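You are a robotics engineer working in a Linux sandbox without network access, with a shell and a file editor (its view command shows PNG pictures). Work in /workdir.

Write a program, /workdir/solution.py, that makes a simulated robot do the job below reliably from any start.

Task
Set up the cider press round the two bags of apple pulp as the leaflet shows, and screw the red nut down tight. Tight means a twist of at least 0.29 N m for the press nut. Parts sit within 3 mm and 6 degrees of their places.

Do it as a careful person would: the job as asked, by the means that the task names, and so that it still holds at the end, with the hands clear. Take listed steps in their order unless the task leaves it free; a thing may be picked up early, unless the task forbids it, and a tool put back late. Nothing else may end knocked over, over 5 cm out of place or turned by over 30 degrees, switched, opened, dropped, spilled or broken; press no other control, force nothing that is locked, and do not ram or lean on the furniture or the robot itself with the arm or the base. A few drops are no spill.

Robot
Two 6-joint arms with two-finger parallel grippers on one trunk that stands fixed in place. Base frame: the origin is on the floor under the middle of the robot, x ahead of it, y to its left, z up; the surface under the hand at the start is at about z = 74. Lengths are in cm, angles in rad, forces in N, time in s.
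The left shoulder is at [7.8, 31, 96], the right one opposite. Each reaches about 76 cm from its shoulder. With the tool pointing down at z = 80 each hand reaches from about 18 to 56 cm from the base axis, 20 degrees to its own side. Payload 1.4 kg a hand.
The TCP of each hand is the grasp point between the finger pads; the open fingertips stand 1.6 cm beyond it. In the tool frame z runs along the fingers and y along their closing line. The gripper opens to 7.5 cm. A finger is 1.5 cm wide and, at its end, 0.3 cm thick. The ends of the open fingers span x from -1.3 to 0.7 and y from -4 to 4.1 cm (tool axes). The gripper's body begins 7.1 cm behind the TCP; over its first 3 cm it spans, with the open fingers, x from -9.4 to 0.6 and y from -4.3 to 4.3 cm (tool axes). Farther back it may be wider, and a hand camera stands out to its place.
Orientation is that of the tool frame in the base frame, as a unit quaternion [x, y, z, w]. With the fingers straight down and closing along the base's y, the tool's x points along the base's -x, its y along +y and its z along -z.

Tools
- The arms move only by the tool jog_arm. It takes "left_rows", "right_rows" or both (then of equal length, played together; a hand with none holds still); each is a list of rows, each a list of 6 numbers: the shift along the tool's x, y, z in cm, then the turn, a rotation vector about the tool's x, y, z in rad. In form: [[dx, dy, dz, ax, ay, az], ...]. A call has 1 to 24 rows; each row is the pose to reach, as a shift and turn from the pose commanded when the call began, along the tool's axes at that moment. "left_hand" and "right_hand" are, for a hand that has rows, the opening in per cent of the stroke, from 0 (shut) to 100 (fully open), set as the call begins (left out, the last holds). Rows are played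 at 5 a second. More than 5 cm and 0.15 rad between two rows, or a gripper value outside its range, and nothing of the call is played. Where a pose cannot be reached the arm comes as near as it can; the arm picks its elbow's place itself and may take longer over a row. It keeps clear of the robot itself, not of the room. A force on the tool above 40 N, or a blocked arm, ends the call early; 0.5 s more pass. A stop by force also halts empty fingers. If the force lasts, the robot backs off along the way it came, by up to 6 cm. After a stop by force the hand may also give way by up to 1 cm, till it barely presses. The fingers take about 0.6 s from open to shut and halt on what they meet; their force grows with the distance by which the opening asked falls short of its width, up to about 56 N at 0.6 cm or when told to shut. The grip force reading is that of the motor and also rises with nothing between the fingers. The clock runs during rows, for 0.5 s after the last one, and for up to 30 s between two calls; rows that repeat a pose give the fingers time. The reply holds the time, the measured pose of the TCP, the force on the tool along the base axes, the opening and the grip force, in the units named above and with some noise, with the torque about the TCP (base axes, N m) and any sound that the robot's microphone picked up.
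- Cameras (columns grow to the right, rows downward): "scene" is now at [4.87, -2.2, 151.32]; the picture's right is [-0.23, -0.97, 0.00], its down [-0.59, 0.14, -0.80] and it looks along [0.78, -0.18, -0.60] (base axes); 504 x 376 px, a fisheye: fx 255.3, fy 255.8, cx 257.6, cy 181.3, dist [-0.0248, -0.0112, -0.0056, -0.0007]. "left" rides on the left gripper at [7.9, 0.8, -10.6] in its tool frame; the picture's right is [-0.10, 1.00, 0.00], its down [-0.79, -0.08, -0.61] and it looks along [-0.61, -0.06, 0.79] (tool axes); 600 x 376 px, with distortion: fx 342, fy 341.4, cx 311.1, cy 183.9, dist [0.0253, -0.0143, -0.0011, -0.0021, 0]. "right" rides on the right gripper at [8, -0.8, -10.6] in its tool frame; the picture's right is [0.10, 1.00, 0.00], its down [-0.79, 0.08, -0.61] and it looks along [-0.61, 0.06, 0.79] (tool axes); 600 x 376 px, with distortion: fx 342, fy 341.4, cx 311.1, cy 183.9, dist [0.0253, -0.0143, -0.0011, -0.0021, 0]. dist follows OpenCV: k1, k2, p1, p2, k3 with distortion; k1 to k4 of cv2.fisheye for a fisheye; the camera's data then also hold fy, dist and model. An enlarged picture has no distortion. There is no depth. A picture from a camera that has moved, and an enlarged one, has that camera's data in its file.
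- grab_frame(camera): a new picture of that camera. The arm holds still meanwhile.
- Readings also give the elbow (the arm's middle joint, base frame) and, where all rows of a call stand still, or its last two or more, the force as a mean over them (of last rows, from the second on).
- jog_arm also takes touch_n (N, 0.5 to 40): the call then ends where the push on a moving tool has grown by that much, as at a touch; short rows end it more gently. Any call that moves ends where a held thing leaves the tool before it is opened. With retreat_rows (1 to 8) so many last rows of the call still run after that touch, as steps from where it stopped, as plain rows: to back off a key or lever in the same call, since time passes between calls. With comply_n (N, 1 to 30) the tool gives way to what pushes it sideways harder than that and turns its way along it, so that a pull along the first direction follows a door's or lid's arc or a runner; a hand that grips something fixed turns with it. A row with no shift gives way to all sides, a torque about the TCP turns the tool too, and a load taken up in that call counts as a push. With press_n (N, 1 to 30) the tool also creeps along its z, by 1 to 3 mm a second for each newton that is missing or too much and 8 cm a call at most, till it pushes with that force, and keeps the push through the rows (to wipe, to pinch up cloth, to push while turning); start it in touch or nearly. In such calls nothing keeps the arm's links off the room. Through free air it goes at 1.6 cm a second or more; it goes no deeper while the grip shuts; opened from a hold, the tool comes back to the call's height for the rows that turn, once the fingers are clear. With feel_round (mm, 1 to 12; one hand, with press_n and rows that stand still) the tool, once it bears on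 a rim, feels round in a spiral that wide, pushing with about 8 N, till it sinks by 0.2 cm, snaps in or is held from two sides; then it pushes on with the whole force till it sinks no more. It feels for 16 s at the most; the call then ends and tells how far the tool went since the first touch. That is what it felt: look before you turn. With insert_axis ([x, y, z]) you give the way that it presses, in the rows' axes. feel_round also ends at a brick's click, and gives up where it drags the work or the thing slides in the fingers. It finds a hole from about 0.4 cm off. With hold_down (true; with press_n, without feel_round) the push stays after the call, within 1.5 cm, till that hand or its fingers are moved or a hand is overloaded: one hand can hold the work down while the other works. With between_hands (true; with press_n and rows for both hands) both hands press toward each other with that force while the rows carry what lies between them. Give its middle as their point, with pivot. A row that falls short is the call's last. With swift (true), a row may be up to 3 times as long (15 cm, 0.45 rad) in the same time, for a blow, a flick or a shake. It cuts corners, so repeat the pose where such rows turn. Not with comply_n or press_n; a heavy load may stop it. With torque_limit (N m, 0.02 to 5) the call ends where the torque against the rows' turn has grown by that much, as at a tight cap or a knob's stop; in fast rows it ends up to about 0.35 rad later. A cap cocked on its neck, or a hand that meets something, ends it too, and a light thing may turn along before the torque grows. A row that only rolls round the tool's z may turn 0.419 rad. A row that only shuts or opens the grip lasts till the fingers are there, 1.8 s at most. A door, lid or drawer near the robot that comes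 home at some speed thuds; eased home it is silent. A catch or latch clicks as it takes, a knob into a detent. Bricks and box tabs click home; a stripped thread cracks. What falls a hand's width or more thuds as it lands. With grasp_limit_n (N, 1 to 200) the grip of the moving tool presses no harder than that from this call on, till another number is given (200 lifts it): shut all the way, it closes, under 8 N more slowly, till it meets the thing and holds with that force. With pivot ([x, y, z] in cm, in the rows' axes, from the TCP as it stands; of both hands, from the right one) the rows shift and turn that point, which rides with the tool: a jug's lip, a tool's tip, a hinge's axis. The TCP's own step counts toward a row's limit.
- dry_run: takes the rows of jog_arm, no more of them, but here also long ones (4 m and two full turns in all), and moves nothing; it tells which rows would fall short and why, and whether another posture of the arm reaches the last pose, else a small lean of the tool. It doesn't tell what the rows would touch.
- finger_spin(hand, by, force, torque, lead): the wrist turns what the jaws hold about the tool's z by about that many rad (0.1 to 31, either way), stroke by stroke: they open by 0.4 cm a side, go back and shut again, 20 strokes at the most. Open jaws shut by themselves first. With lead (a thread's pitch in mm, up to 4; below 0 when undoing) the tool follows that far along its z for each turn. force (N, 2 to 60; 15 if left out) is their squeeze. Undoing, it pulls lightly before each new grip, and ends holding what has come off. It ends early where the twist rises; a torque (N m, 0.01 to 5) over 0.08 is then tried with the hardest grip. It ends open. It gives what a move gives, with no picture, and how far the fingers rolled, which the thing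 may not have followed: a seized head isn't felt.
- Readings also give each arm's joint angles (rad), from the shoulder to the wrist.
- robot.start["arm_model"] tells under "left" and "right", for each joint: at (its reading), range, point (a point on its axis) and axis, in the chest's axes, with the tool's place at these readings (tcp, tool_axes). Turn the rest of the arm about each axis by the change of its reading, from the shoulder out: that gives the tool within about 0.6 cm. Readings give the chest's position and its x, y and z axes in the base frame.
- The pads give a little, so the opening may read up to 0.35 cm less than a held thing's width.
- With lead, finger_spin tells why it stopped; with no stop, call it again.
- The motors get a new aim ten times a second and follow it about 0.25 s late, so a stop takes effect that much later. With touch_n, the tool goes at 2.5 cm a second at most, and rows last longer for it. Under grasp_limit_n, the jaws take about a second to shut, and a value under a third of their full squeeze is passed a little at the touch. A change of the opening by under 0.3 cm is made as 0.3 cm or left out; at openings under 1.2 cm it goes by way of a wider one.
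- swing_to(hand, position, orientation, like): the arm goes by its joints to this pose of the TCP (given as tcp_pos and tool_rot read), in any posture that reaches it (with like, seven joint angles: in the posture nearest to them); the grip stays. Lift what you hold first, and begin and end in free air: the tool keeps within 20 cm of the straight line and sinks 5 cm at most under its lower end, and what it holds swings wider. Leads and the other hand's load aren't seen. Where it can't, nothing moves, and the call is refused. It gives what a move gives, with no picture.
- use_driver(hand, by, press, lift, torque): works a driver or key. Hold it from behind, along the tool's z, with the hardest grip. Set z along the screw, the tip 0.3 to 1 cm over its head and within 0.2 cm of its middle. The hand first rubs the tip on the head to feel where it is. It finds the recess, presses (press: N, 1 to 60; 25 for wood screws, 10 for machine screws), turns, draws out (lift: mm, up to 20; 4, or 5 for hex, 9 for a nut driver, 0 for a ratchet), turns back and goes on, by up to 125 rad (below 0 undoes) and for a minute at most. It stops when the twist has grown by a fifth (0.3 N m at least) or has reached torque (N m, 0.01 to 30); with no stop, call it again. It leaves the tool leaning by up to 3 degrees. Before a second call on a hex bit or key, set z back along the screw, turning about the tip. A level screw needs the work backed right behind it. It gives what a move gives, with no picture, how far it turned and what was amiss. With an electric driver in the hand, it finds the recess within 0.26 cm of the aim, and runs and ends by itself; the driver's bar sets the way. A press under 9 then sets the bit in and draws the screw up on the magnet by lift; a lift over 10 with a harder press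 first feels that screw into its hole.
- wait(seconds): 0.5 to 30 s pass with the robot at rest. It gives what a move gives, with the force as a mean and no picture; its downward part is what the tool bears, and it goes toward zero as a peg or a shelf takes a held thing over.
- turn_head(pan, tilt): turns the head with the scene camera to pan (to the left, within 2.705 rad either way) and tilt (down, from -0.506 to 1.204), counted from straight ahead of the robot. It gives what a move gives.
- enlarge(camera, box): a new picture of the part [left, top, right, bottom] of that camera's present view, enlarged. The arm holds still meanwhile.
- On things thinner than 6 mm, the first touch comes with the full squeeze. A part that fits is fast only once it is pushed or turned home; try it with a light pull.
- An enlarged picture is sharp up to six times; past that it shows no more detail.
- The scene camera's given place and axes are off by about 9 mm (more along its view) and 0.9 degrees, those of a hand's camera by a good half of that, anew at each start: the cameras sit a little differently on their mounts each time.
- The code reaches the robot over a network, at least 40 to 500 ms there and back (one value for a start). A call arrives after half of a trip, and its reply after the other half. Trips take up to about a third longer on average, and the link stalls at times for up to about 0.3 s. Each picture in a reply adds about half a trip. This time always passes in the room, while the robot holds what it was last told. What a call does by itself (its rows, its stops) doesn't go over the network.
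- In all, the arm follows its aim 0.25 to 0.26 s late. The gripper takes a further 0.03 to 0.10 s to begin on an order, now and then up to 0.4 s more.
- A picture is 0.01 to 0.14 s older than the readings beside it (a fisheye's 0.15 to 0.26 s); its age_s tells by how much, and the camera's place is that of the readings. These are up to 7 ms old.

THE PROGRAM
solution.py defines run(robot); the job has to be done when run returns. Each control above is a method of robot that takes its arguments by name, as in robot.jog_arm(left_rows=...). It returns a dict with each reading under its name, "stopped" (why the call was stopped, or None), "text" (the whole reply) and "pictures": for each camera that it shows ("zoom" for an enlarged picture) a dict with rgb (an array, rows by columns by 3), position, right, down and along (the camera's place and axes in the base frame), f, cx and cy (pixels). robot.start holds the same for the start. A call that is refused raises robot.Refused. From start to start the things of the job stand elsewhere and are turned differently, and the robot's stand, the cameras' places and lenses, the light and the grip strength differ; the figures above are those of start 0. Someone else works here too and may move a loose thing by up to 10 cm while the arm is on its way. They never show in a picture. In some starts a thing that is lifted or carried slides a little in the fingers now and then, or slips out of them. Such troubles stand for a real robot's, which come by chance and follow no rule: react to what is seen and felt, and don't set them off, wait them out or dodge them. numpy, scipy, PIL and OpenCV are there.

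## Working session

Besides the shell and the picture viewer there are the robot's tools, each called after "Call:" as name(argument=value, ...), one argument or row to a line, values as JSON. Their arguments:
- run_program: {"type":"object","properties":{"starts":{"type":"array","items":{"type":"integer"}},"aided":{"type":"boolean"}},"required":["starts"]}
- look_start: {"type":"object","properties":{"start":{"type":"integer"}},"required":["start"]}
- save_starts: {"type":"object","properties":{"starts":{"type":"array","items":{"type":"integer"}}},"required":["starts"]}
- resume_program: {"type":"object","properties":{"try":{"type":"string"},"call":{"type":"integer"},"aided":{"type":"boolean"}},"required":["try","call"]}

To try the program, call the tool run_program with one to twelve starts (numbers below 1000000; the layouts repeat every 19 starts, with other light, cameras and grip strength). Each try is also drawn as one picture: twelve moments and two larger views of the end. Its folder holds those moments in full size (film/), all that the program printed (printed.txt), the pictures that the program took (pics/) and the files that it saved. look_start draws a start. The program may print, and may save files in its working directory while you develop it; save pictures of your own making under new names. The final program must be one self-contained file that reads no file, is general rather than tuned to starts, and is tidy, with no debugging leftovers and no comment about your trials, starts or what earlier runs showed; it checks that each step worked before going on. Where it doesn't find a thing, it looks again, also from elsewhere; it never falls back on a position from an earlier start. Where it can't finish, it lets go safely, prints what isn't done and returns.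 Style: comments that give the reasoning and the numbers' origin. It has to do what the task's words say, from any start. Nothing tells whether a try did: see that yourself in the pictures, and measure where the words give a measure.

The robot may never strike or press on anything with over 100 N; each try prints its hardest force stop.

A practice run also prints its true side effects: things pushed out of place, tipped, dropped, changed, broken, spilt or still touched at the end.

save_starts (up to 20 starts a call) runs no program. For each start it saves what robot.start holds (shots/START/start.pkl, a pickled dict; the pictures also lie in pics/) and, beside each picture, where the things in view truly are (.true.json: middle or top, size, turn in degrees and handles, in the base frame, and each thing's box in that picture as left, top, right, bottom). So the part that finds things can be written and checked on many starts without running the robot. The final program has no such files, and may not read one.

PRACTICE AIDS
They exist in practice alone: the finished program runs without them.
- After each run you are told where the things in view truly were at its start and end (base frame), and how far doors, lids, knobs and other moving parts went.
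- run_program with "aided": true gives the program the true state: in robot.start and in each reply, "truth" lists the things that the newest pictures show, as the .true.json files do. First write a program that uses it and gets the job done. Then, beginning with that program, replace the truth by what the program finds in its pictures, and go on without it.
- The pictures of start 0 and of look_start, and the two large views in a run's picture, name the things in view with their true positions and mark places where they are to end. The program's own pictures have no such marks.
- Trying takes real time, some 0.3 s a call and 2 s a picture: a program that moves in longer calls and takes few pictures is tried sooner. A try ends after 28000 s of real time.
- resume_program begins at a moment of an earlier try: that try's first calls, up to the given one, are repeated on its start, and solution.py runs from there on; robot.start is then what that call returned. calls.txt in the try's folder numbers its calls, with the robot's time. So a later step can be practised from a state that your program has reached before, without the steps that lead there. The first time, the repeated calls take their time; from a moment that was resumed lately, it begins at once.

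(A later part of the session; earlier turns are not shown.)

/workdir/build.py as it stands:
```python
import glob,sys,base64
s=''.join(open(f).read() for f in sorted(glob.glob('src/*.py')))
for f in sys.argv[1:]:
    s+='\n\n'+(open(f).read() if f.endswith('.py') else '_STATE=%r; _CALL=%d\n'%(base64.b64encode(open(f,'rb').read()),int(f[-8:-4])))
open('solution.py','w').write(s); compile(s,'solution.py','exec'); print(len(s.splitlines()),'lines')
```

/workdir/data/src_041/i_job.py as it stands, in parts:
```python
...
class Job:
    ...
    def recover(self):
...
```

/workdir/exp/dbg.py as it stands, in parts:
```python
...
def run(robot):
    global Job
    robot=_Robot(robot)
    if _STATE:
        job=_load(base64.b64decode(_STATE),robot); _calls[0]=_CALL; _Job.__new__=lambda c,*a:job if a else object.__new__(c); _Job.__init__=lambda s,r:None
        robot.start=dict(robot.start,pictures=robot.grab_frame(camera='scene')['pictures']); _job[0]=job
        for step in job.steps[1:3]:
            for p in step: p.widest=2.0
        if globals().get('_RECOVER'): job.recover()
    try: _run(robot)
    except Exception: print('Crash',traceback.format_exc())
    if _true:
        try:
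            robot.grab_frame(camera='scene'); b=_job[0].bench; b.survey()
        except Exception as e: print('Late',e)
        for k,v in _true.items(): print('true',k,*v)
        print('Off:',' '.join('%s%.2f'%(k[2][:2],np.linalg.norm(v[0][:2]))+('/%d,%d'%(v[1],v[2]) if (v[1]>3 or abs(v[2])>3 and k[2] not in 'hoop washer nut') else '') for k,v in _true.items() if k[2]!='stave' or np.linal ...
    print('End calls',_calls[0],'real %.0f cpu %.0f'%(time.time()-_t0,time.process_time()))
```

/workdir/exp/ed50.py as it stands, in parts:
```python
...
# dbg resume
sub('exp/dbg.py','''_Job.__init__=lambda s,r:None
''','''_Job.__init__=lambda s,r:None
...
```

Call:
resume_program(
  try="041_start127",
  call=826,
  aided=true,
)

```text
start 127: the program ran to its end; ended at 1554 s after 46 calls; force stops 0; side effects: none; picture: runs/044_start127/film.png
truly, at the start (base frame, cm): press pan middle [51.7, -15.6, 83.8], turned -94.0 degrees; oak stave middle [44.2, 18.3, 78.9], turned -123.0 degrees; oak stave middle [48.6, 17.1, 78.9], turned -55.0 degrees; oak stave middle [51.9, 14.8, 78.9], turned -90.0 degrees; oak stave middle [37.4, 19.1, 78.9], turned -83.0 degrees; oak stave middle [76.8, 1.7, 78.5], turned 57.0 degrees; oak stave middle [39.9, 7.8, 78.9], turned -90.0 degrees; oak stave middle [45.9, 7.8, 78.9], turned -90.0 degrees; oak stave middle [49.7, 7.2, 78.9], turned 106.0 degrees; oak stave middle [57.9, 7.8, 78.9], turned -90.0 degrees; oak stave middle [61.5, 8.7, 78.9], turned 69.0 degrees; basket hoop middle [59.3, -47.5, 75.3], turned -90.0 degrees; pulp bag middle [59.4, 24.8, 77.6], turned 0.0 degrees; half board middle [46.6, -50.2, 76.1], turned -90.0 degrees; press block middle [39.5, -36.0, 75.9], turned 0.0 degrees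; pulp bag middle [44.4, 24.7, 77.6], turned 0.0 degrees
truly, at the end (base frame, cm): press pan middle [45.0, -15.2, 83.8], turned -95.0 degrees; oak stave middle [51.0, -11.5, 81.8], turned 121.0 degrees; oak stave middle [47.7, -8.6, 81.8], turned -23.0 degrees; oak stave middle [50.4, -19.8, 81.8], turned -131.0 degrees; oak stave middle [43.4, -8.3, 81.8], turned 13.0 degrees; oak stave middle [76.8, 1.7, 78.5], turned 57.0 degrees; oak stave middle [52.1, -15.7, 81.8], turned -95.0 degrees; oak stave middle [39.6, -10.6, 81.8], turned -130.0 degrees; oak stave middle [46.6, -22.1, 81.8], turned 13.0 degrees; oak stave middle [42.2, -21.7, 81.8], turned 157.0 degrees; oak stave middle [38.9, -18.8, 81.8], turned -58.0 degrees; basket hoop middle [59.3, -47.5, 75.3], turned -90.0 degrees; pulp bag middle [48.4, -15.4, 80.6], turned -95.0 degrees; half board middle [46.6, -50.2, 76.1], turned -90.0 degrees; press block middle [39.5, -36.0, 75.9], turned 0.0 degrees; pulp bag middle [41.7, -14.8, 80.6], turned 85.0 degrees
Trouble: no hand can bring a bag to its place
Trouble: no hand can bring a bag to its place
Trouble: no hand can bring a bag to its place
Trouble: no hand can bring a bag to its place
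Trouble: no hand can bring a bag to its place
Giving up: no hand can bring a bag to its place
Not done: 1 x bag not in place; 1 x stave not in place; 1 x hoop not in place; 2 x half board not in place; 2 x block not in place; 1 x drilled block not in place; 1 x washer not in place; 1 x nut not in place; the nut isn't tight
Off: ba0.10 ba0.14
End calls 872 real 414 cpu 247
```

```bash
cd /workdir && cut -c1-260 runs/044_start127/log.txt | head -70; cat src/i_job.py
```

```text
  !! call 827 grab_frame ['taken']
== state 827 prepare () real 1 cpu 2
  !! call 828 jog_arm []
  !! call 830 enlarge ['4.67 times; it has an f, cx and cy of its own']
  review bag [array([-0.01, -0.02, -0.04]), array([ 0.28, -0.1 , -0.05])]
  review bag [array([ 0.05, -0.02, -0.04]), array([ 0.35, -0.1 , -0.05])]
Trouble: no hand can bring a bag to its place
== recover 831
  L1 c839 survey 20 things 4s pan [ 45.73 -15.02] -94.5 weak []
Trouble: no hand can bring a bag to its place
== recover 839
  L2 c847 survey 20 things 4s pan [ 45.73 -15.02] -94.5 weak []
Trouble: no hand can bring a bag to its place
== recover 847
  L3 c855 survey 20 things 4s pan [ 45.73 -15.02] -94.5 weak []
Trouble: no hand can bring a bag to its place
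== recover 855
  L4 c863 survey 20 things 4s pan [ 45.73 -15.02] -94.5 weak []
Trouble: no hand can bring a bag to its place
Giving up: no hand can bring a bag to its place
Not done: 1 x bag not in place; 1 x stave not in place; 1 x hoop not in place; 2 x half board not in place; 2 x block not in place; 1 x drilled block not in place; 1 x washer not in place; 1 x nut not in place; the nut isn't tight
  L5 c872 survey 20 things 4s pan [ 45.73 -15.02] -94.5 weak []
true (0, 0, 'bag') [-0.1   0.    0.02] 0 0.0
true (0, 1, 'bag') [ 0.11 -0.08  0.02] 0 0.0
true (1, 0, 'stave') [-0.12 -0.    0.  ] 0 0.0
true (1, 1, 'stave') [-0.08 -0.07  0.  ] 0 0.0
true (1, 3, 'stave') [-0.01 -0.04  0.  ] 0 0.0
true (1, 4, 'stave') [-0.07 -0.03  0.  ] 0 1.0
true (2, 1, 'stave') [ 0.06 -0.04  0.  ] 0 1.0
true (2, 2, 'stave') [ 0.04 -0.04  0.  ] 0 0.0
true (2, 3, 'stave') [-0.01 -0.04  0.  ] 0 0.0
true (2, 4, 'stave') [-0.07 -0.03  0.  ] 0 1.4210854715202004e-14
true (1, 2, 'stave') [-0.09  0.01  0.  ] 0 0.0
Off: ba0.10 ba0.14
End calls 872 real 414 cpu 247


# --------------------------------------------------------------------------
# The job
# --------------------------------------------------------------------------

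TRIES = 5       # for each part


class Job:
    """Works through the leaflet. After any trouble it takes stock and goes on from what it then sees."""

    def __init__(self, robot):
        self.bench = Bench(robot)
        self.steps = leaflet_steps(self.bench.pan)
        self.tight, self.draws = False, 0

    def do(self):
        self.persist(self.prepare)
        for step in self.steps:
            for _ in range(4):
                # The far places come first, as the hand has to reach over the near ones.
                for place in sorted(step, key=lambda place: -place.world[0, 3]):
                    self.persist(self.fill, place)
                if step[0].led or self.persist(self.review, step):
                    break
        self.persist(self.tighten)

    def review(self, step):
        """Whether a step's parts still sit well: one may have nudged another, or slid as the pan was drawn."""
        while self.draw():
            pass
        self.bench.review([place.thing for place in step if place.thing.parent])
        print("  review", step[0].kind.name, [np.round(to_row(inv(place.world) @ place.thing.world)[:3], 2) for place in step])
        return all(place.filled(0.17) for place in step)

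    def draw(self):
        """Draws the pan nearer if it stands too far off; tells whether it tried."""
        needed = self.draws < 3 and way_to_draw(self.bench) > 1.5
        if needed:
            self.draws += 1
            draw_pan_near(self.bench)
        return needed

    def persist(self, action, *arguments):
        for tries_left in range(TRIES - 1, -1, -1):
            try:
                if tries_left < TRIES - 1:
                    self.recover()
                return action(*arguments)
            except (Trouble, self.bench.robot.Refused) as trouble:
                print(f"Trouble: {trouble}")
                if not tries_left:
                    raise

    def recover(self):
        bench = self.bench
        for arm in bench.arms:
            if arm.intent is not None:
                arm.shunned.append(arm.intent)
            arm.intent = None
            if arm.held and arm.width < arm.held.kind.widths.min() - 0.6:
                bench.phantoms.append(arm.held.world)
                bench.forget(arm.held)      # it has slipped out; the survey looks for it
                arm.held = None
            elif arm.held and arm.held.quality <= 0:
                set_down(bench, arm)
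        bench.survey()
        if all(arm.calibrated for arm in bench.arms):
            bench.hunt()

    def prepare(self):
        bench = self.bench
        if bench.fence is None:
            bench.survey()
        for arm in bench.arms:
            if not arm.calibrated:
                bench.calibrate(arm)
        bench.hunt()    # a part that isn't known would be run into

    def fill(self, place):
        """Gets a part into a place, by way of a resting place if need be, and puts it right if it sits off."""
        bench = self.bench
        for _ in range(14):
            if place.filled():
                return
            held = [arm.held for arm in bench.arms if arm.held]
            astray = [place.thing] if place.thing and place.thing.parent is bench.pan else []
            things = held or astray or bench.loose(place.kind)
            if not things:
                raise Trouble(f"a {place.kind.name} is missing")
            cost, thing, grips, goal = plan(bench, place, things)
            # A far pan leaves room before it to pass the bags from hand to hand; all else needs it near.
            if not held and (place.kind is not BAG or cost > AWKWARD) and self.draw():
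                continue
            if place.filled(0.3) and (goal is not place or cost > AWKWARD):
                place.leeway = 0.3      # that is within what the task allows, and not worth a risky move
                return
            if not np.isfinite(cost):
                if held:
                    thing.quality = 0.0     # it is set down wherever it can be, and sought anew
                raise Trouble(f"no hand can bring a {place.kind.name} to its place")
            print("plan", place.kind.name, grips.arm.name, "%.1f %.1f" % (cost, grips.cost), grips.askew, thing.world[:3, 3], "->", goal and goal.world[:3, 3], goal is place)
            if thing.quality < SURE and bench.changed:
                bench.survey()      # with fewer things in the way, a doubtful one shows better
                continue
            if not held:
                if not approach(bench, thing, grips):
                    continue
                nearly = goal is place and not place.led and place.error(thing)[0] < NEARLY - 0.3
                pick(bench, thing, grips, place.drop if nearly else 3.0)
                if grips.askew:
                    check_hold(bench, grips.arm, askew=True)
                    continue
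            put(bench, grips.arm, goal)
            print("  placed", place.kind.name, "%.2f cm %.1f deg" % tuple(np.multiply(goal.error(thing), [1, 57.3])))
            place.leeway += 0.02 * bool(astray)     # what won't sit better after a few tries has to do
        raise Trouble(f"the {place.kind.name} doesn't get into its place")

    def tighten(self):
        place = self.steps[-1][0]
        self.fill(place)
        nut = place.thing
        for _ in range(40):
            angle, stopped = turn_nut(self.bench, nut)
            print("stroke %.2f" % angle, stopped, nut.T[:3, 3])
            if stopped and angle < 0.3:
                self.tight = True
                return
        raise Trouble("the nut doesn't get tight")

    def leave(self):
        """Empties the hands and takes them out of the way."""
        for arm in self.bench.arms:
            if arm.held:
                set_down(self.bench, arm)
        for arm in self.bench.arms:
            self.bench.park(arm)

    def undone(self):
        kinds = [place.kind.name for step in self.steps for place in step if not place.filled(0.3)]
        return [f"{kinds.count(name)} x {name} not in place" for name in dict.fromkeys(kinds)] \
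            + ["the nut isn't tight"] * (not self.tight)


def run(robot):
    job = Job(robot)
    try:
        job.do()
    except (Trouble, robot.Refused) as trouble:
        print(f"Giving up: {trouble}")
    for _ in range(3):
        try:
            job.leave()
            break
        except (Trouble, robot.Refused) as trouble:
            print(f"Trouble: {trouble}")
    print("Not done: " + "; ".join(job.undone()) if job.undone() else "The press is set up and the nut is tight.")
```

```bash
cd /workdir && python3 - <<'E'
s=open('exp/dbg.py').read()
s=s.replace("""        if globals().get('_RECOVER'): job.recover()""","""        _rev=_Job.review
        done=[st for i,st in enumerate(job.steps[:-1]) if any(p.thing for p in job.steps[i+1])]
        def review(self,step): return True if any(step is d for d in done) else _rev(self,step)
        _Job.review=review
        if globals().get('_RECOVER'): job.recover()""")
open('exp/dbg.py','w').write(s)
E
python3 build.py exp/dbg.py runs/041_start127/state0826.bin
```

```text
2868 lines
```

Call:
resume_program(
  try="041_start127",
  call=826,
  aided=true,
)

```text
start 127: the program ran to its end; ended at 2883 s after 879 calls; force stops 0; side effects: none; picture: runs/045_start127/film.png
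truly, at the start (base frame, cm): press pan middle [51.7, -15.6, 83.8], turned -94.0 degrees; oak stave middle [44.2, 18.3, 78.9], turned -123.0 degrees; oak stave middle [48.6, 17.1, 78.9], turned -55.0 degrees; oak stave middle [51.9, 14.8, 78.9], turned -90.0 degrees; oak stave middle [37.4, 19.1, 78.9], turned -83.0 degrees; oak stave middle [76.8, 1.7, 78.5], turned 57.0 degrees; oak stave middle [39.9, 7.8, 78.9], turned -90.0 degrees; oak stave middle [45.9, 7.8, 78.9], turned -90.0 degrees; oak stave middle [49.7, 7.2, 78.9], turned 106.0 degrees; oak stave middle [57.9, 7.8, 78.9], turned -90.0 degrees; oak stave middle [61.5, 8.7, 78.9], turned 69.0 degrees; basket hoop middle [59.3, -47.5, 75.3], turned -90.0 degrees; pulp bag middle [59.4, 24.8, 77.6], turned 0.0 degrees; half board middle [46.6, -50.2, 76.1], turned -90.0 degrees; press block middle [39.5, -36.0, 75.9], turned 0.0 degrees; pulp bag middle [44.4, 24.7, 77.6], turned 0.0 degrees
truly, at the end (base frame, cm): press pan middle [45.0, -15.2, 83.8], turned -95.0 degrees; oak stave middle [51.0, -11.5, 81.8], turned 121.0 degrees; oak stave middle [50.4, -19.8, 81.8], turned -131.0 degrees; oak stave middle [43.4, -8.3, 81.8], turned 12.0 degrees; oak stave middle [37.9, -14.5, 81.8], turned 86.0 degrees; oak stave middle [39.6, -10.6, 81.8], turned -131.0 degrees; oak stave middle [42.2, -21.7, 81.8], turned 157.0 degrees; oak stave middle [38.9, -18.9, 81.8], turned -59.0 degrees; basket hoop middle [45.0, -15.2, 85.7], turned -85.0 degrees; pulp bag middle [48.4, -15.4, 80.5], turned -95.0 degrees; press block middle [44.7, -17.9, 86.9], turned 86.0 degrees; pulp bag middle [41.7, -14.8, 80.5], turned 85.0 degrees; half board middle [41.4, -14.9, 85.5], turned 85.0 degrees; press block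 middle [45.2, -12.4, 86.9], turned 85.0 degrees; cross block middle [45.1, -15.3, 89.5], turned 86.0 degrees; thrust washer middle [45.0, -15.2, 91.1], turned 15.0 degrees
The press is set up and the nut is tight.
Off: ba0.10 ba0.14 ho0.00 ha0.03 ha0.07 bl0.05 bl0.11
End calls 1705 real 2387 cpu 224
```

```bash
cd /workdir; cut -c1-230 runs/045_start127/log.txt | head -60
```

```text
  !! call 827 grab_frame ['taken']
== state 827 prepare () real 1 cpu 2
== state 827 fill stave real 1 cpu 2
plan stave left 30.6 10.6 True [77.49  1.9  78.46] -> None False
  !! call 828 jog_arm []
  L1 c834 t1406 l 0.83 0.83 hand [-0.03  0.01  0.01 -0.02 -0.01 -0.05] stave [ 0.02  0.04 -0.02 -0.   -0.   -0.08] [0.14 0.24 0.11]
  L2 c836 t1408 l 0.77 0.77 hand [-0.    0.01 -0.03  0.02  0.   -0.06] stave [-0.02 -0.08 -0.02 -0.   -0.    0.  ] [0.11 0.18 0.09]
   gripped 3.64 of 4.60 lean 78 [ 0.    0.   -0.01 -0.    0.4   0.  ]
  !! call 844 enlarge ['5.82 times; it has an f, cx and cy of its own']
   choose stave 31 [75.21  2.8  79.27] tilt 2 -> [76.03  4.63 78.72] tilt 26
  L3 c844 t1419 l 1.00 1.00 hand [-0.    0.01  0.    0.    0.   -0.  ] stave [-0.01 -0.03  0.   -0.29  0.07 -0.03] [0.03 0.15 0.05]
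plan stave left 14.0 14.0 False [20.4  44.35 98.94] -> [ 38.66 -14.45  81.81] True
  L4 c864 t1474 l 0.86 0.87 hand [ 0.04  0.1  -0.02  0.15  0.01 -0.07] stave [ 0.   -0.02  0.03 -0.1  -0.07 -0.15] [0.02 0.13 0.05]
  L5 c868 t1479 l 0.92 0.74 hand [ 0.01 -0.14 -0.09  0.15 -0.07  0.08] stave [ 0.02 -0.01  0.02 -0.4  -0.22  0.12] [0.02 0.1  0.03]
     1.58 1.85 lag 0.26 [-0.01 -0.06] [-0.1 -0.1  0.1] 
     1.33 1.81 lag 0.47 [-0.01 -0.01] [-0.6  1.4 -0.2] 
     1.08 1.52 lag 0.43 [0.07 0.02] [-1.5  2.3  1.7] 
     0.83 1.58 lag 0.75 [-0.07  0.13] [-0.6  0.6  1.3] 
     0.58 1.56 lag 0.98 [-0.07  0.21] [-1.2  1.8  1.4] 
     0.58 0.94 lag 0.35 [0.04 0.13] [-1.1  2.6  1.4] w
     0.33 0.76 lag 0.43 [-0.02  0.06] [-0.9  0.6  1.2] 
     0.08 0.61 lag 0.53 [0.01 0.06] [0.3 0.4 0.5] 
     -0.17 0.34 lag 0.50 [0.07 0.11] [-0.1  0.9  0.4] 
     -0.42 0.07 lag 0.49 [0.04 0.11] [-0.7  1.1  0.3] 
     -0.67 0.06 lag 0.73 [0.   0.18] [-0.8  1.2  0.5] 
     -0.92 0.06 lag 0.97 [-0.03  0.23] [0.1 1.9 2.2] 
   lower -> 0.06 (end -0.10 entry 1.57) [-0.03  0.23 -0.06  0.16 -0.02  0.12] [0.1 1.9 2.2]
  L6 c893 t1509 l 0.83 0.89 hand [ 0.01  0.12  0.03  0.03 -0.   -0.1 ] stave [ 0.01 -0.01 -0.04  0.16  0.56  1.59] [0.04 0.1  0.04]
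   rests [ 0.01 -0.01 -0.04  0.16  0.56  1.59]
  placed stave 0.01 cm 1.7 deg
== state 893 fill hoop real 199 cpu 62
plan hoop right 0.8 0.8 False [ 60.1  -47.38  75.3 ] -> [ 45.69 -15.01  85.77] True
  L7 c899 t1528 r 0.94 0.86 hand [ 0.11 -0.03  0.06 -0.05 -0.03  0.07] hoop [ 0.04  0.09 -0.05  0.08 -0.    0.  ] [0.07 0.08 0.07]
  L8 c901 t1531 r 0.94 0.85 hand [-0.01 -0.01  0.04 -0.03  0.02 -0.02] hoop [ 0.01 -0.02 -0.02  0.13  0.04  0.  ] [0.05 0.07 0.06]
   gripped 1.43 of 1.56 lean 12 [-0.02  0.    0.07  0.   -0.3   0.  ]
  L9 c914 t1552 r 0.90 0.83 hand [ 0.04  0.09 -0.04 -0.19  0.14  0.04] hoop [-0.31 -0.44 -0.39  1.22  0.98 -2.62] [0.02 0.03 0.03]
  L10 c917 t1558 r 0.93 0.75 hand [ 0.04  0.1   0.12 -0.06  0.03 -0.1 ] hoop [-0.    0.01 -0.02 -0.03  0.03  0.  ] [0.02 0.02 0.03]
     1.82 1.91 lag 0.08 [-0.05 -0.03] [-0.4 -0.1 -2.5] 
     1.57 1.54 lag -0.04 [0.05 0.02] [ 0.6  0.6 -2.1] 
     1.32 1.40 lag 0.08 [-0.09  0.06] [-0.1  0.2  0.2] 
     1.07 1.13 lag 0.05 [0.01 0.02] [ 1.3  0.7 -1.6] 
   lower -> 1.13 (end 1.35 entry -inf) [ 0.01  0.02 -1.13 -0.29  0.53 -0.32] [ 1.3  0.7 -1.6]
  L11 c930 t1571 r 0.92 0.74 hand [-0.04 -0.02 -0.05  0.02  0.01 -0.03] hoop [-0.02 -0.04  0.02 -0.01  0.14 -0.21] [0.02 0.02 0.03]
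  L12 c936 t1579 r 0.92 0.79 hand [-0.07  0.02 -0.04  0.03  0.11 -0.08] hoop [-0.01 -0.   -0.03 -0.1  -0.   -0.13] [0.02 0.02 0.03]
   rests [ 0.   -0.   -0.03  0.02 -0.09 -0.13]
  placed hoop 0.01 cm 0.1 deg
  review hoop [array([-0.  ,  0.  , -0.02])]
== state 939 fill half board real 284 cpu 73
plan half board right 2.8 2.8 False [ 47.43 -50.13  75.15] -> [ 49.21 -15.29  84.61] True
  L13 c943 t1594 r 0.96 0.90 hand [-0.02 -0.08  0.05  0.08  0.19  0.08] half board [-0.03 -0.17  0.01  0.09 -0.01  0.97] [0.08 0.09 0.09]
  L14 c945 t1596 r 0.94 0.90 hand [ 0.01  0.08  0.04 -0.05  0.16  0.  ] half board [ 0.05 -0.01  0.    0.12  0.02 -0.09] [0.06 0.07 0.06]
   gripped 1.51 of 1.62 lean 12 [-0.01  0.   -0.02  0.    0.07  0.  ]
  L15 c956 t1614 r 0.94 0.88 hand [-0.01  0.01 -0.05  0.04  0.14  0.05] half board [-0.01  0.08 -0.02  2.03  0.18  0.01] [0.01 0.03 0.04]
  L16 c961 t1620 r 0.91 0.86 hand [ 0.02 -0.04 -0.    0.1  -0.04  0.09] half board [-0.    0.01 -0.01  0.05  0.02  0.  ] [0.01 0.02 0.03]
     3.07 3.00 lag -0.07 [ 0.06 -0.01] [ 1.   0.5 -0.6] 
     2.82 2.86 lag 0.04 [-0.04 -0.07] [-2.7 -0.8 -1. ] 
     2.57 2.49 lag -0.08 [0.07 0.01] [-3.6 -0.9 -1.6] 
     2.32 2.26 lag -0.06 [0.01 0.01] [ 2.3  0.7 -0.6] 
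     1.82 1.91 lag 0.09 [-0.03 -0.01] [ 2.6  0.6 -0.3] 
     1.32 1.49 lag 0.17 [-0.07 -0.01] [-2.2  0.  -0.8] 
```

View /workdir/runs/045_start127/film.png

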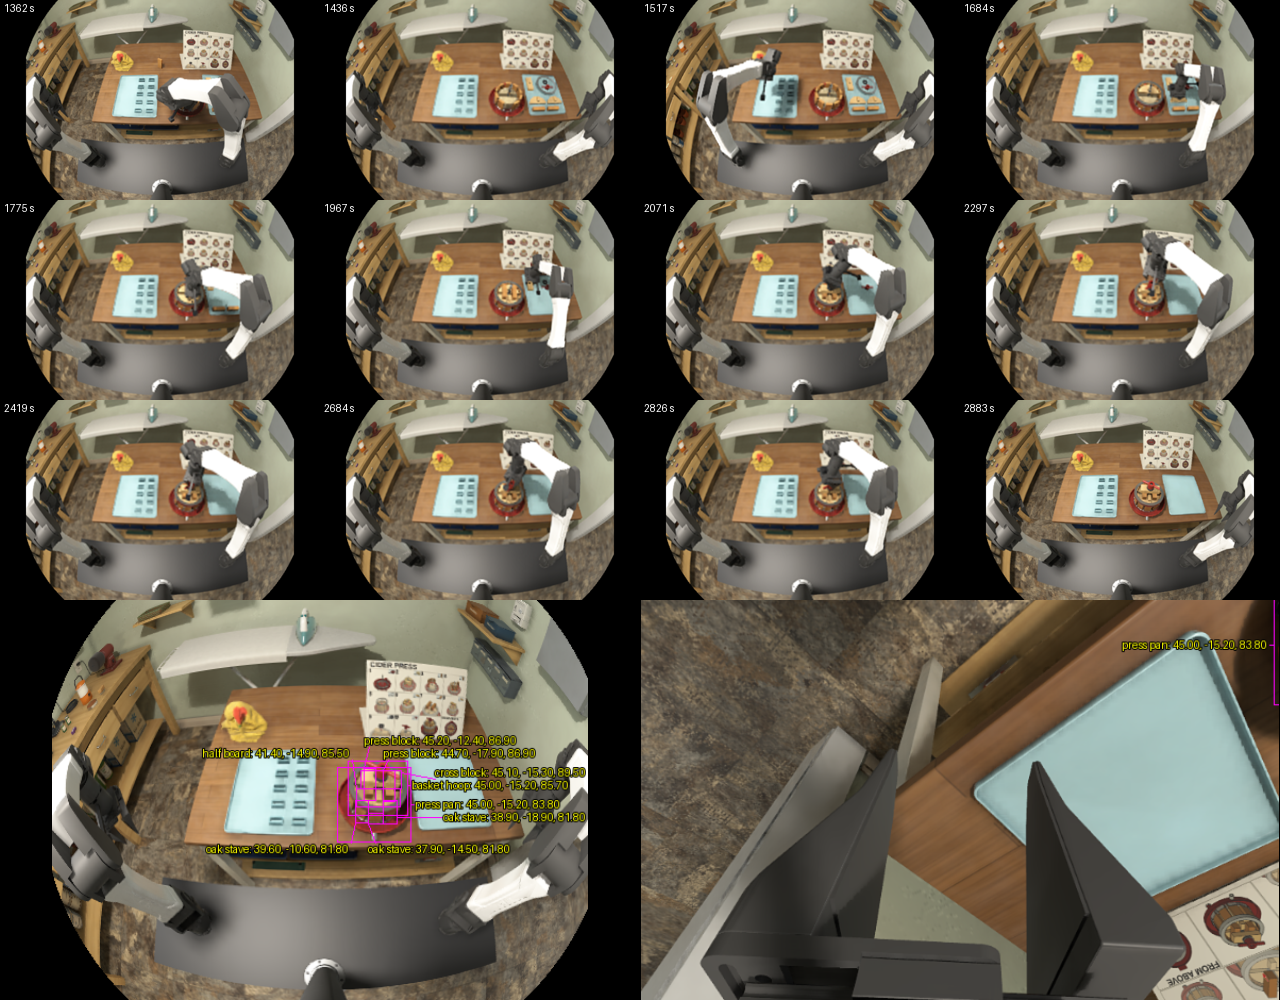

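```bash
cd /workdir && mkdir -p data/src_045 && cp src/*.py data/src_045/ && cat src/a_geom.py
```

```text
import copy
import functools
import itertools

import cv2
import numpy as np
from scipy.ndimage import grey_opening
from scipy.spatial import ConvexHull
from scipy.spatial.transform import Rotation

# --------------------------------------------------------------------------
# Poses: 4 x 4 matrices, lengths in cm
# --------------------------------------------------------------------------

EX, EY, EZ = np.eye(3)
rad = np.radians


def unit(v):
    v = np.asarray(v, float)
    return v / np.maximum(np.linalg.norm(v, axis=-1, keepdims=True), 1e-12)


def dot(a, b):
    return (a * b).sum(-1)


def rot(vector):
    shape = np.shape(vector)
    return Rotation.from_rotvec(np.reshape(vector, (-1, 3))).as_matrix().reshape(shape + (3,))


def rot_vector(R):
    return Rotation.from_matrix(R.reshape(-1, 3, 3)).as_rotvec().reshape(R.shape[:-1])


def pose(R=np.eye(3), p=(0, 0, 0)):
    """One pose, or a stack of them if R or p is a stack."""
    R, p = np.asarray(R, float), np.asarray(p, float)
    T = np.zeros(np.broadcast_shapes(R.shape[:-2], p.shape[:-1]) + (4, 4))
    T[..., :3, :3], T[..., :3, 3], T[..., 3, 3] = R, p, 1
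    return T


def shift(x=0.0, y=0.0, z=0.0):
    return pose(p=(x, y, z))


def turned(about_x=0.0, about_y=0.0, about_z=0.0):
    """A turn by a rotation vector in degrees."""
    return pose(rot(rad([about_x, about_y, about_z])))


def flat(x=0.0, y=0.0, z=0.0, yaw=0.0):
    return pose(rot(yaw * EZ), (x, y, z))


def inv(T):
    R = np.swapaxes(T[..., :3, :3], -1, -2)
    return pose(R, -(R @ T[..., :3, 3:])[..., 0])


def apply(T, points):
    return points @ np.swapaxes(T[..., :3, :3], -1, -2) + T[..., None, :3, 3]


def to_row(T):
    """A pose as shift and rotation vector, the form of a jog_arm row."""
    return np.concatenate([T[..., :3, 3], rot_vector(T[..., :3, :3])], -1)


def from_row(row):
    row = np.asarray(row, float)
    return pose(rot(row[..., 3:]), row[..., :3])


def between(A, B, fractions):
    """Poses on the straight way from A to B."""
    return A @ from_row(np.multiply.outer(fractions, to_row(inv(A) @ B)))


def gap(A, B):
    """Distance (cm) and angle (rad) between two poses."""
    row = to_row(inv(A) @ B)
    return np.linalg.norm(row[..., :3], axis=-1), np.linalg.norm(row[..., 3:], axis=-1)


def yaw_of(T):
    return np.arctan2(T[1, 0], T[0, 0])


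def tilt_of(T):
    return np.arccos(np.clip(T[2, 2], -1, 1))


def wrap(angle):
    return (angle + np.pi) % (2 * np.pi) - np.pi


# --------------------------------------------------------------------------
# Shapes: solids for sight lines and clearance, edges for matching pictures
# --------------------------------------------------------------------------

def in_box(points, low, high):
    """The indices of the points in a box; heights are tested first, as they rule out most."""
    near = np.flatnonzero(points[:, 2] < high[2])
    return near[((points[near] > low) & (points[near] < high)).all(1)]


class Solid:
    """Planes (normal . x <= offset), cut by a cylinder and bored by another, both about local z."""

    def __init__(self, normals, offsets, frame, bounds, outer=None, bore=None):
        self.normals, self.offsets = np.array(normals, float), np.array(offsets, float)
        self.to_local, self.outer, self.bore = inv(frame), outer, bore
        self.corners = apply(frame, np.array(list(itertools.product(*zip(*bounds)))))
        self.low, self.high = self.corners.min(0), self.corners.max(0)

    def distance(self, points):
        """Signed distance; exact for boxes and cylinders, too small off the corners of a hull."""
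        p = points @ self.to_local[:3, :3].T + self.to_local[:3, 3]
        d = self.normals @ p.T - self.offsets[:, None]
        if len(d) > 6:
            return d.max(0)
        if self.outer:
            d = np.vstack([d, np.hypot(p[:, 0], p[:, 1]) - self.outer])
        if self.bore:
            d = np.vstack([d, self.bore - np.hypot(p[:, 0], p[:, 1])])
        return np.sqrt((np.maximum(d, 0) ** 2).sum(0)) + np.minimum(d.max(0), 0)

    def entry(self, eye, rays):
        """The multiple of each ray at which it first meets the solid (inf: never)."""
        o = self.to_local[:3, :3] @ eye + self.to_local[:3, 3]
        v = rays @ self.to_local[:3, :3].T
        speed = self.normals @ v.T + 1e-12
        t = (self.offsets - self.normals @ o)[:, None] / speed
        near = np.where(speed < 0, t, 0).max(0).clip(0)
        far = np.where(speed > 0, t, np.inf).min(0)

        def cylinder(radius):
            a, b = v[:, 0] ** 2 + v[:, 1] ** 2 + 1e-12, v[:, :2] @ o[:2]
            half = np.sqrt(np.maximum(b * b - a * (o[:2] @ o[:2] - radius ** 2), 0))
            return (-b - half) / a, (-b + half) / a

        if self.outer:
            first, last = cylinder(self.outer)
            near, far = np.maximum(near, first), np.minimum(far, last)
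        if self.bore:
            first, last = cylinder(self.bore)
            near = np.where((near >= first) & (near < last), last, near)
        return np.where(near < far, near, np.inf)


class Shape:
    """A rigid thing, built up from boxes, cylinders and hulls.

    An edge sample holds a point, the edge's direction, the normals of the two faces
    that meet there, the radius to which it is rounded, and whether it shows as a
    crease too or only as an outline. A rounded edge's point lies on the rounding's
    axis, so that the side of a cylinder is just an edge with a large radius. Its shade
    tells whether the first face is known to be lighter (1) or darker (-1) than what adjoins it.
    """

    def __init__(self, spacing=0.3):
        self.spacing, self.shade = spacing, 0
        self.solids, self.samples, self.surface = [], [], []

    def _edge(self, frame, points, along, face_a, face_b, radius, crease):
        R, ones = frame[:3, :3], np.ones((len(points), 1))
        self.samples.append(np.hstack(
            [apply(frame, points)] + [ones * v @ R.T for v in (along, face_a, face_b)]
            + [ones * radius, ones * crease, ones * self.shade]))

    def _steps(self, length):
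        n = max(1, int(length / self.spacing + 0.613))
        return (np.arange(n)[:, None] + 0.5) / n

    def line(self, a, b, face_a, face_b, radius=0.0, crease=True, frame=np.eye(4)):
        a, b = np.array(a, float), np.array(b, float)
        points = a + (b - a) * self._steps(np.linalg.norm(b - a))
        self._edge(frame, points, unit(b - a), face_a, face_b, radius, crease)

    def arc(self, r, z, up, out=1, span=(0, 2 * np.pi), radius=0.0, crease=True, frame=np.eye(4)):
        """The rim between a flat face (up = +-1) and a round one (out = -1 for a bore)."""
        a = span[0] + (span[1] - span[0]) * self._steps(r * (span[1] - span[0]))
        radial = np.cos(a) * EX + np.sin(a) * EY
        points = radial * (r - out * radius) + (z - up * radius) * EZ
        self._edge(frame, points, np.cross(EZ, radial), up * EZ, out * radial, radius, crease)

    def sides(self, r, z0, z1, span=(0, 2 * np.pi), frame=np.eye(4)):
        """The outline of a cylinder's wall, in four sectors."""
        a = np.linspace(*span, 5)[:, None] + 1e-3
        radial = np.cos(a) * EX + np.sin(a) * EY
        for n0, n1 in zip(radial, radial[1:]):
            self.line(z0 * EZ, z1 * EZ, n0, n1, r, False, frame)

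    def box(self, low, high, radius=0.0, bore=None, frame=np.eye(4), edges="all"):
        low, high = np.array(low, float), np.array(high, float)
        self.solids.append(Solid(np.r_[np.eye(3), -np.eye(3)], np.r_[high, -low], frame, (low, high), bore=bore))
        middle, half = (low + high) / 2, (high - low) / 2 - radius
        for k, si, sj in itertools.product(range(3), (-1, 1), (-1, 1)):
            along, ni, nj = np.eye(3)[k], si * np.eye(3)[k - 1], sj * np.eye(3)[k - 2]
            if edges == "all" or (edges == "top" and (ni + nj)[2] > 0):
                point = middle + (ni + nj) * half
                self.line(point - along * half, point + along * half, ni, nj, radius, True, frame)
        if bore:
            self.arc(bore, high[2], 1, -1, frame=frame)
            self.arc(bore, low[2], -1, -1, frame=frame)
        return self

    def cylinder(self, r, z0, z1, bore=None, radius=0.0, frame=np.eye(4), rims=(-1, 1)):
        self.solids.append(Solid([EZ, -EZ], [z1, -z0], frame, ((-r, -r, z0), (r, r, z1)), r, bore))
        for up in rims:
            self.arc(r, z1 if up > 0 else z0, up, radius=radius, frame=frame)
            if bore:
                self.arc(bore, z1 if up > 0 else z0, up, -1, frame=frame)
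        if rims:
            self.sides(r, z0 + radius, z1 - radius, frame=frame)
        return self

    def half_disc(self, r, chord, z0, z1, frame=np.eye(4)):
        """The part of a cylinder beyond the plane y = chord."""
        self.solids.append(Solid([EZ, -EZ, -EY], [z1, -z0, -chord], frame, ((-r, chord, z0), (r, r, z1)), r))
        a = np.arcsin(chord / r)
        x = r * np.cos(a)
        for s, z in ((-1, z0), (1, z1)):
            self.arc(r, z, s, span=(a, np.pi - a), frame=frame)
            self.line((-x, chord, z), (x, chord, z), s * EZ, -EY, frame=frame)
            self.line((s * x, chord, z0), (s * x, chord, z1), -EY, (s * x / r, chord / r, 0), frame=frame)
        self.sides(r, z0, z1, (a, np.pi - a), frame)
        return self

    def hull(self, corners):
        hull = ConvexHull(np.reshape(corners, (-1, 3)))
        planes = np.unique(hull.equations.round(3), axis=0)
        self.solids.append(Solid(planes[:, :3], -planes[:, 3], np.eye(4), (hull.min_bound, hull.max_bound)))
        return self

    def loft(self, rings, creases=(), levels=None):
        """The edges of a skin over rings of corners, which follow each other along z.

        creases: the corners whose edges show as lines; levels: the rings that make edges.
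        """
        rings = np.array(rings, float)
        following = np.roll(rings, -1, axis=1)
        faces = unit(np.cross(following[1:] - rings[:-1], rings[1:] - following[:-1]))
        faces *= np.sign(dot(faces, rings[:-1] - rings[:-1].mean(1, keepdims=True)).sum())
        cap = np.ones_like(faces[:1]) * EZ * np.sign(rings[-1, 0, 2] - rings[0, 0, 2])
        capped = np.concatenate([-cap, faces, cap])
        for i, j in np.ndindex(rings.shape[:2]):
            if i < len(faces):
                self.line(rings[i, j], rings[i + 1, j], faces[i, j - 1], faces[i, j], crease=j in creases)
            if levels is None or i in levels:
                self.line(rings[i, j], following[i, j], capped[i, j], capped[i + 1, j], crease=False)
        return self

    def finish(self, reach):
        """reach: the radius about the origin within which the whole shape lies."""
        self.reach = reach
        self.corners = np.vstack([solid.corners for solid in self.solids])
        self.edges = np.vstack(self.samples) if self.samples else np.zeros((0, 15))
        return self

    def distance(self, points, within=np.inf):
        """Signed distance of each point, as far as it is under `within`."""
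        nearest = np.full(len(points), float(within))
        for solid in self.solids:
            near = in_box(points, solid.low - within, solid.high + within)
            nearest[near] = np.minimum(nearest[near], solid.distance(points[near]))
        return nearest

    def entry(self, eye, rays):
        hit = np.full(len(rays), np.inf)
        near = np.linalg.norm(np.cross(unit(rays), eye), axis=1) < self.reach
        if near.any():
            hit[near] = np.min([solid.entry(eye, rays[near]) for solid in self.solids], axis=0)
        return hit


class Node:
    """A frame in the tree of things: its pose in its parent's frame, and perhaps a shape.

    doubt: for a part, the spread within which its pose is known.
    quality: how well it explained the picture in which it was found, from 0 to 1.
    rivals: for a fallen part that only one view has shown, that view and the poses that would explain it.
    sill: for a camera, the line below which it sees nothing; its height and slope, in tangents of the viewing angles.
    """

    rivals, sill = None, (np.inf, 0.0)

    def __init__(self, T, parent=None, shape=None, kind=None):
        self.T, self.parent, self.kind = T, parent, kind
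        self.doubt, self.quality = None, 1.0
        self.shape = shape or (kind and kind.shape)

    @property
    def world(self):
        return self.T if self.parent is None else self.parent.world @ self.T

    def place(self, T):
        self.T = T if self.parent is None else inv(self.parent.world) @ T

    def hang_on(self, parent):
        T, self.parent = self.world, parent
        self.place(T)

    def rides_on(self, other):
        return self is other or (self.parent is not None and self.parent.rides_on(other))
```

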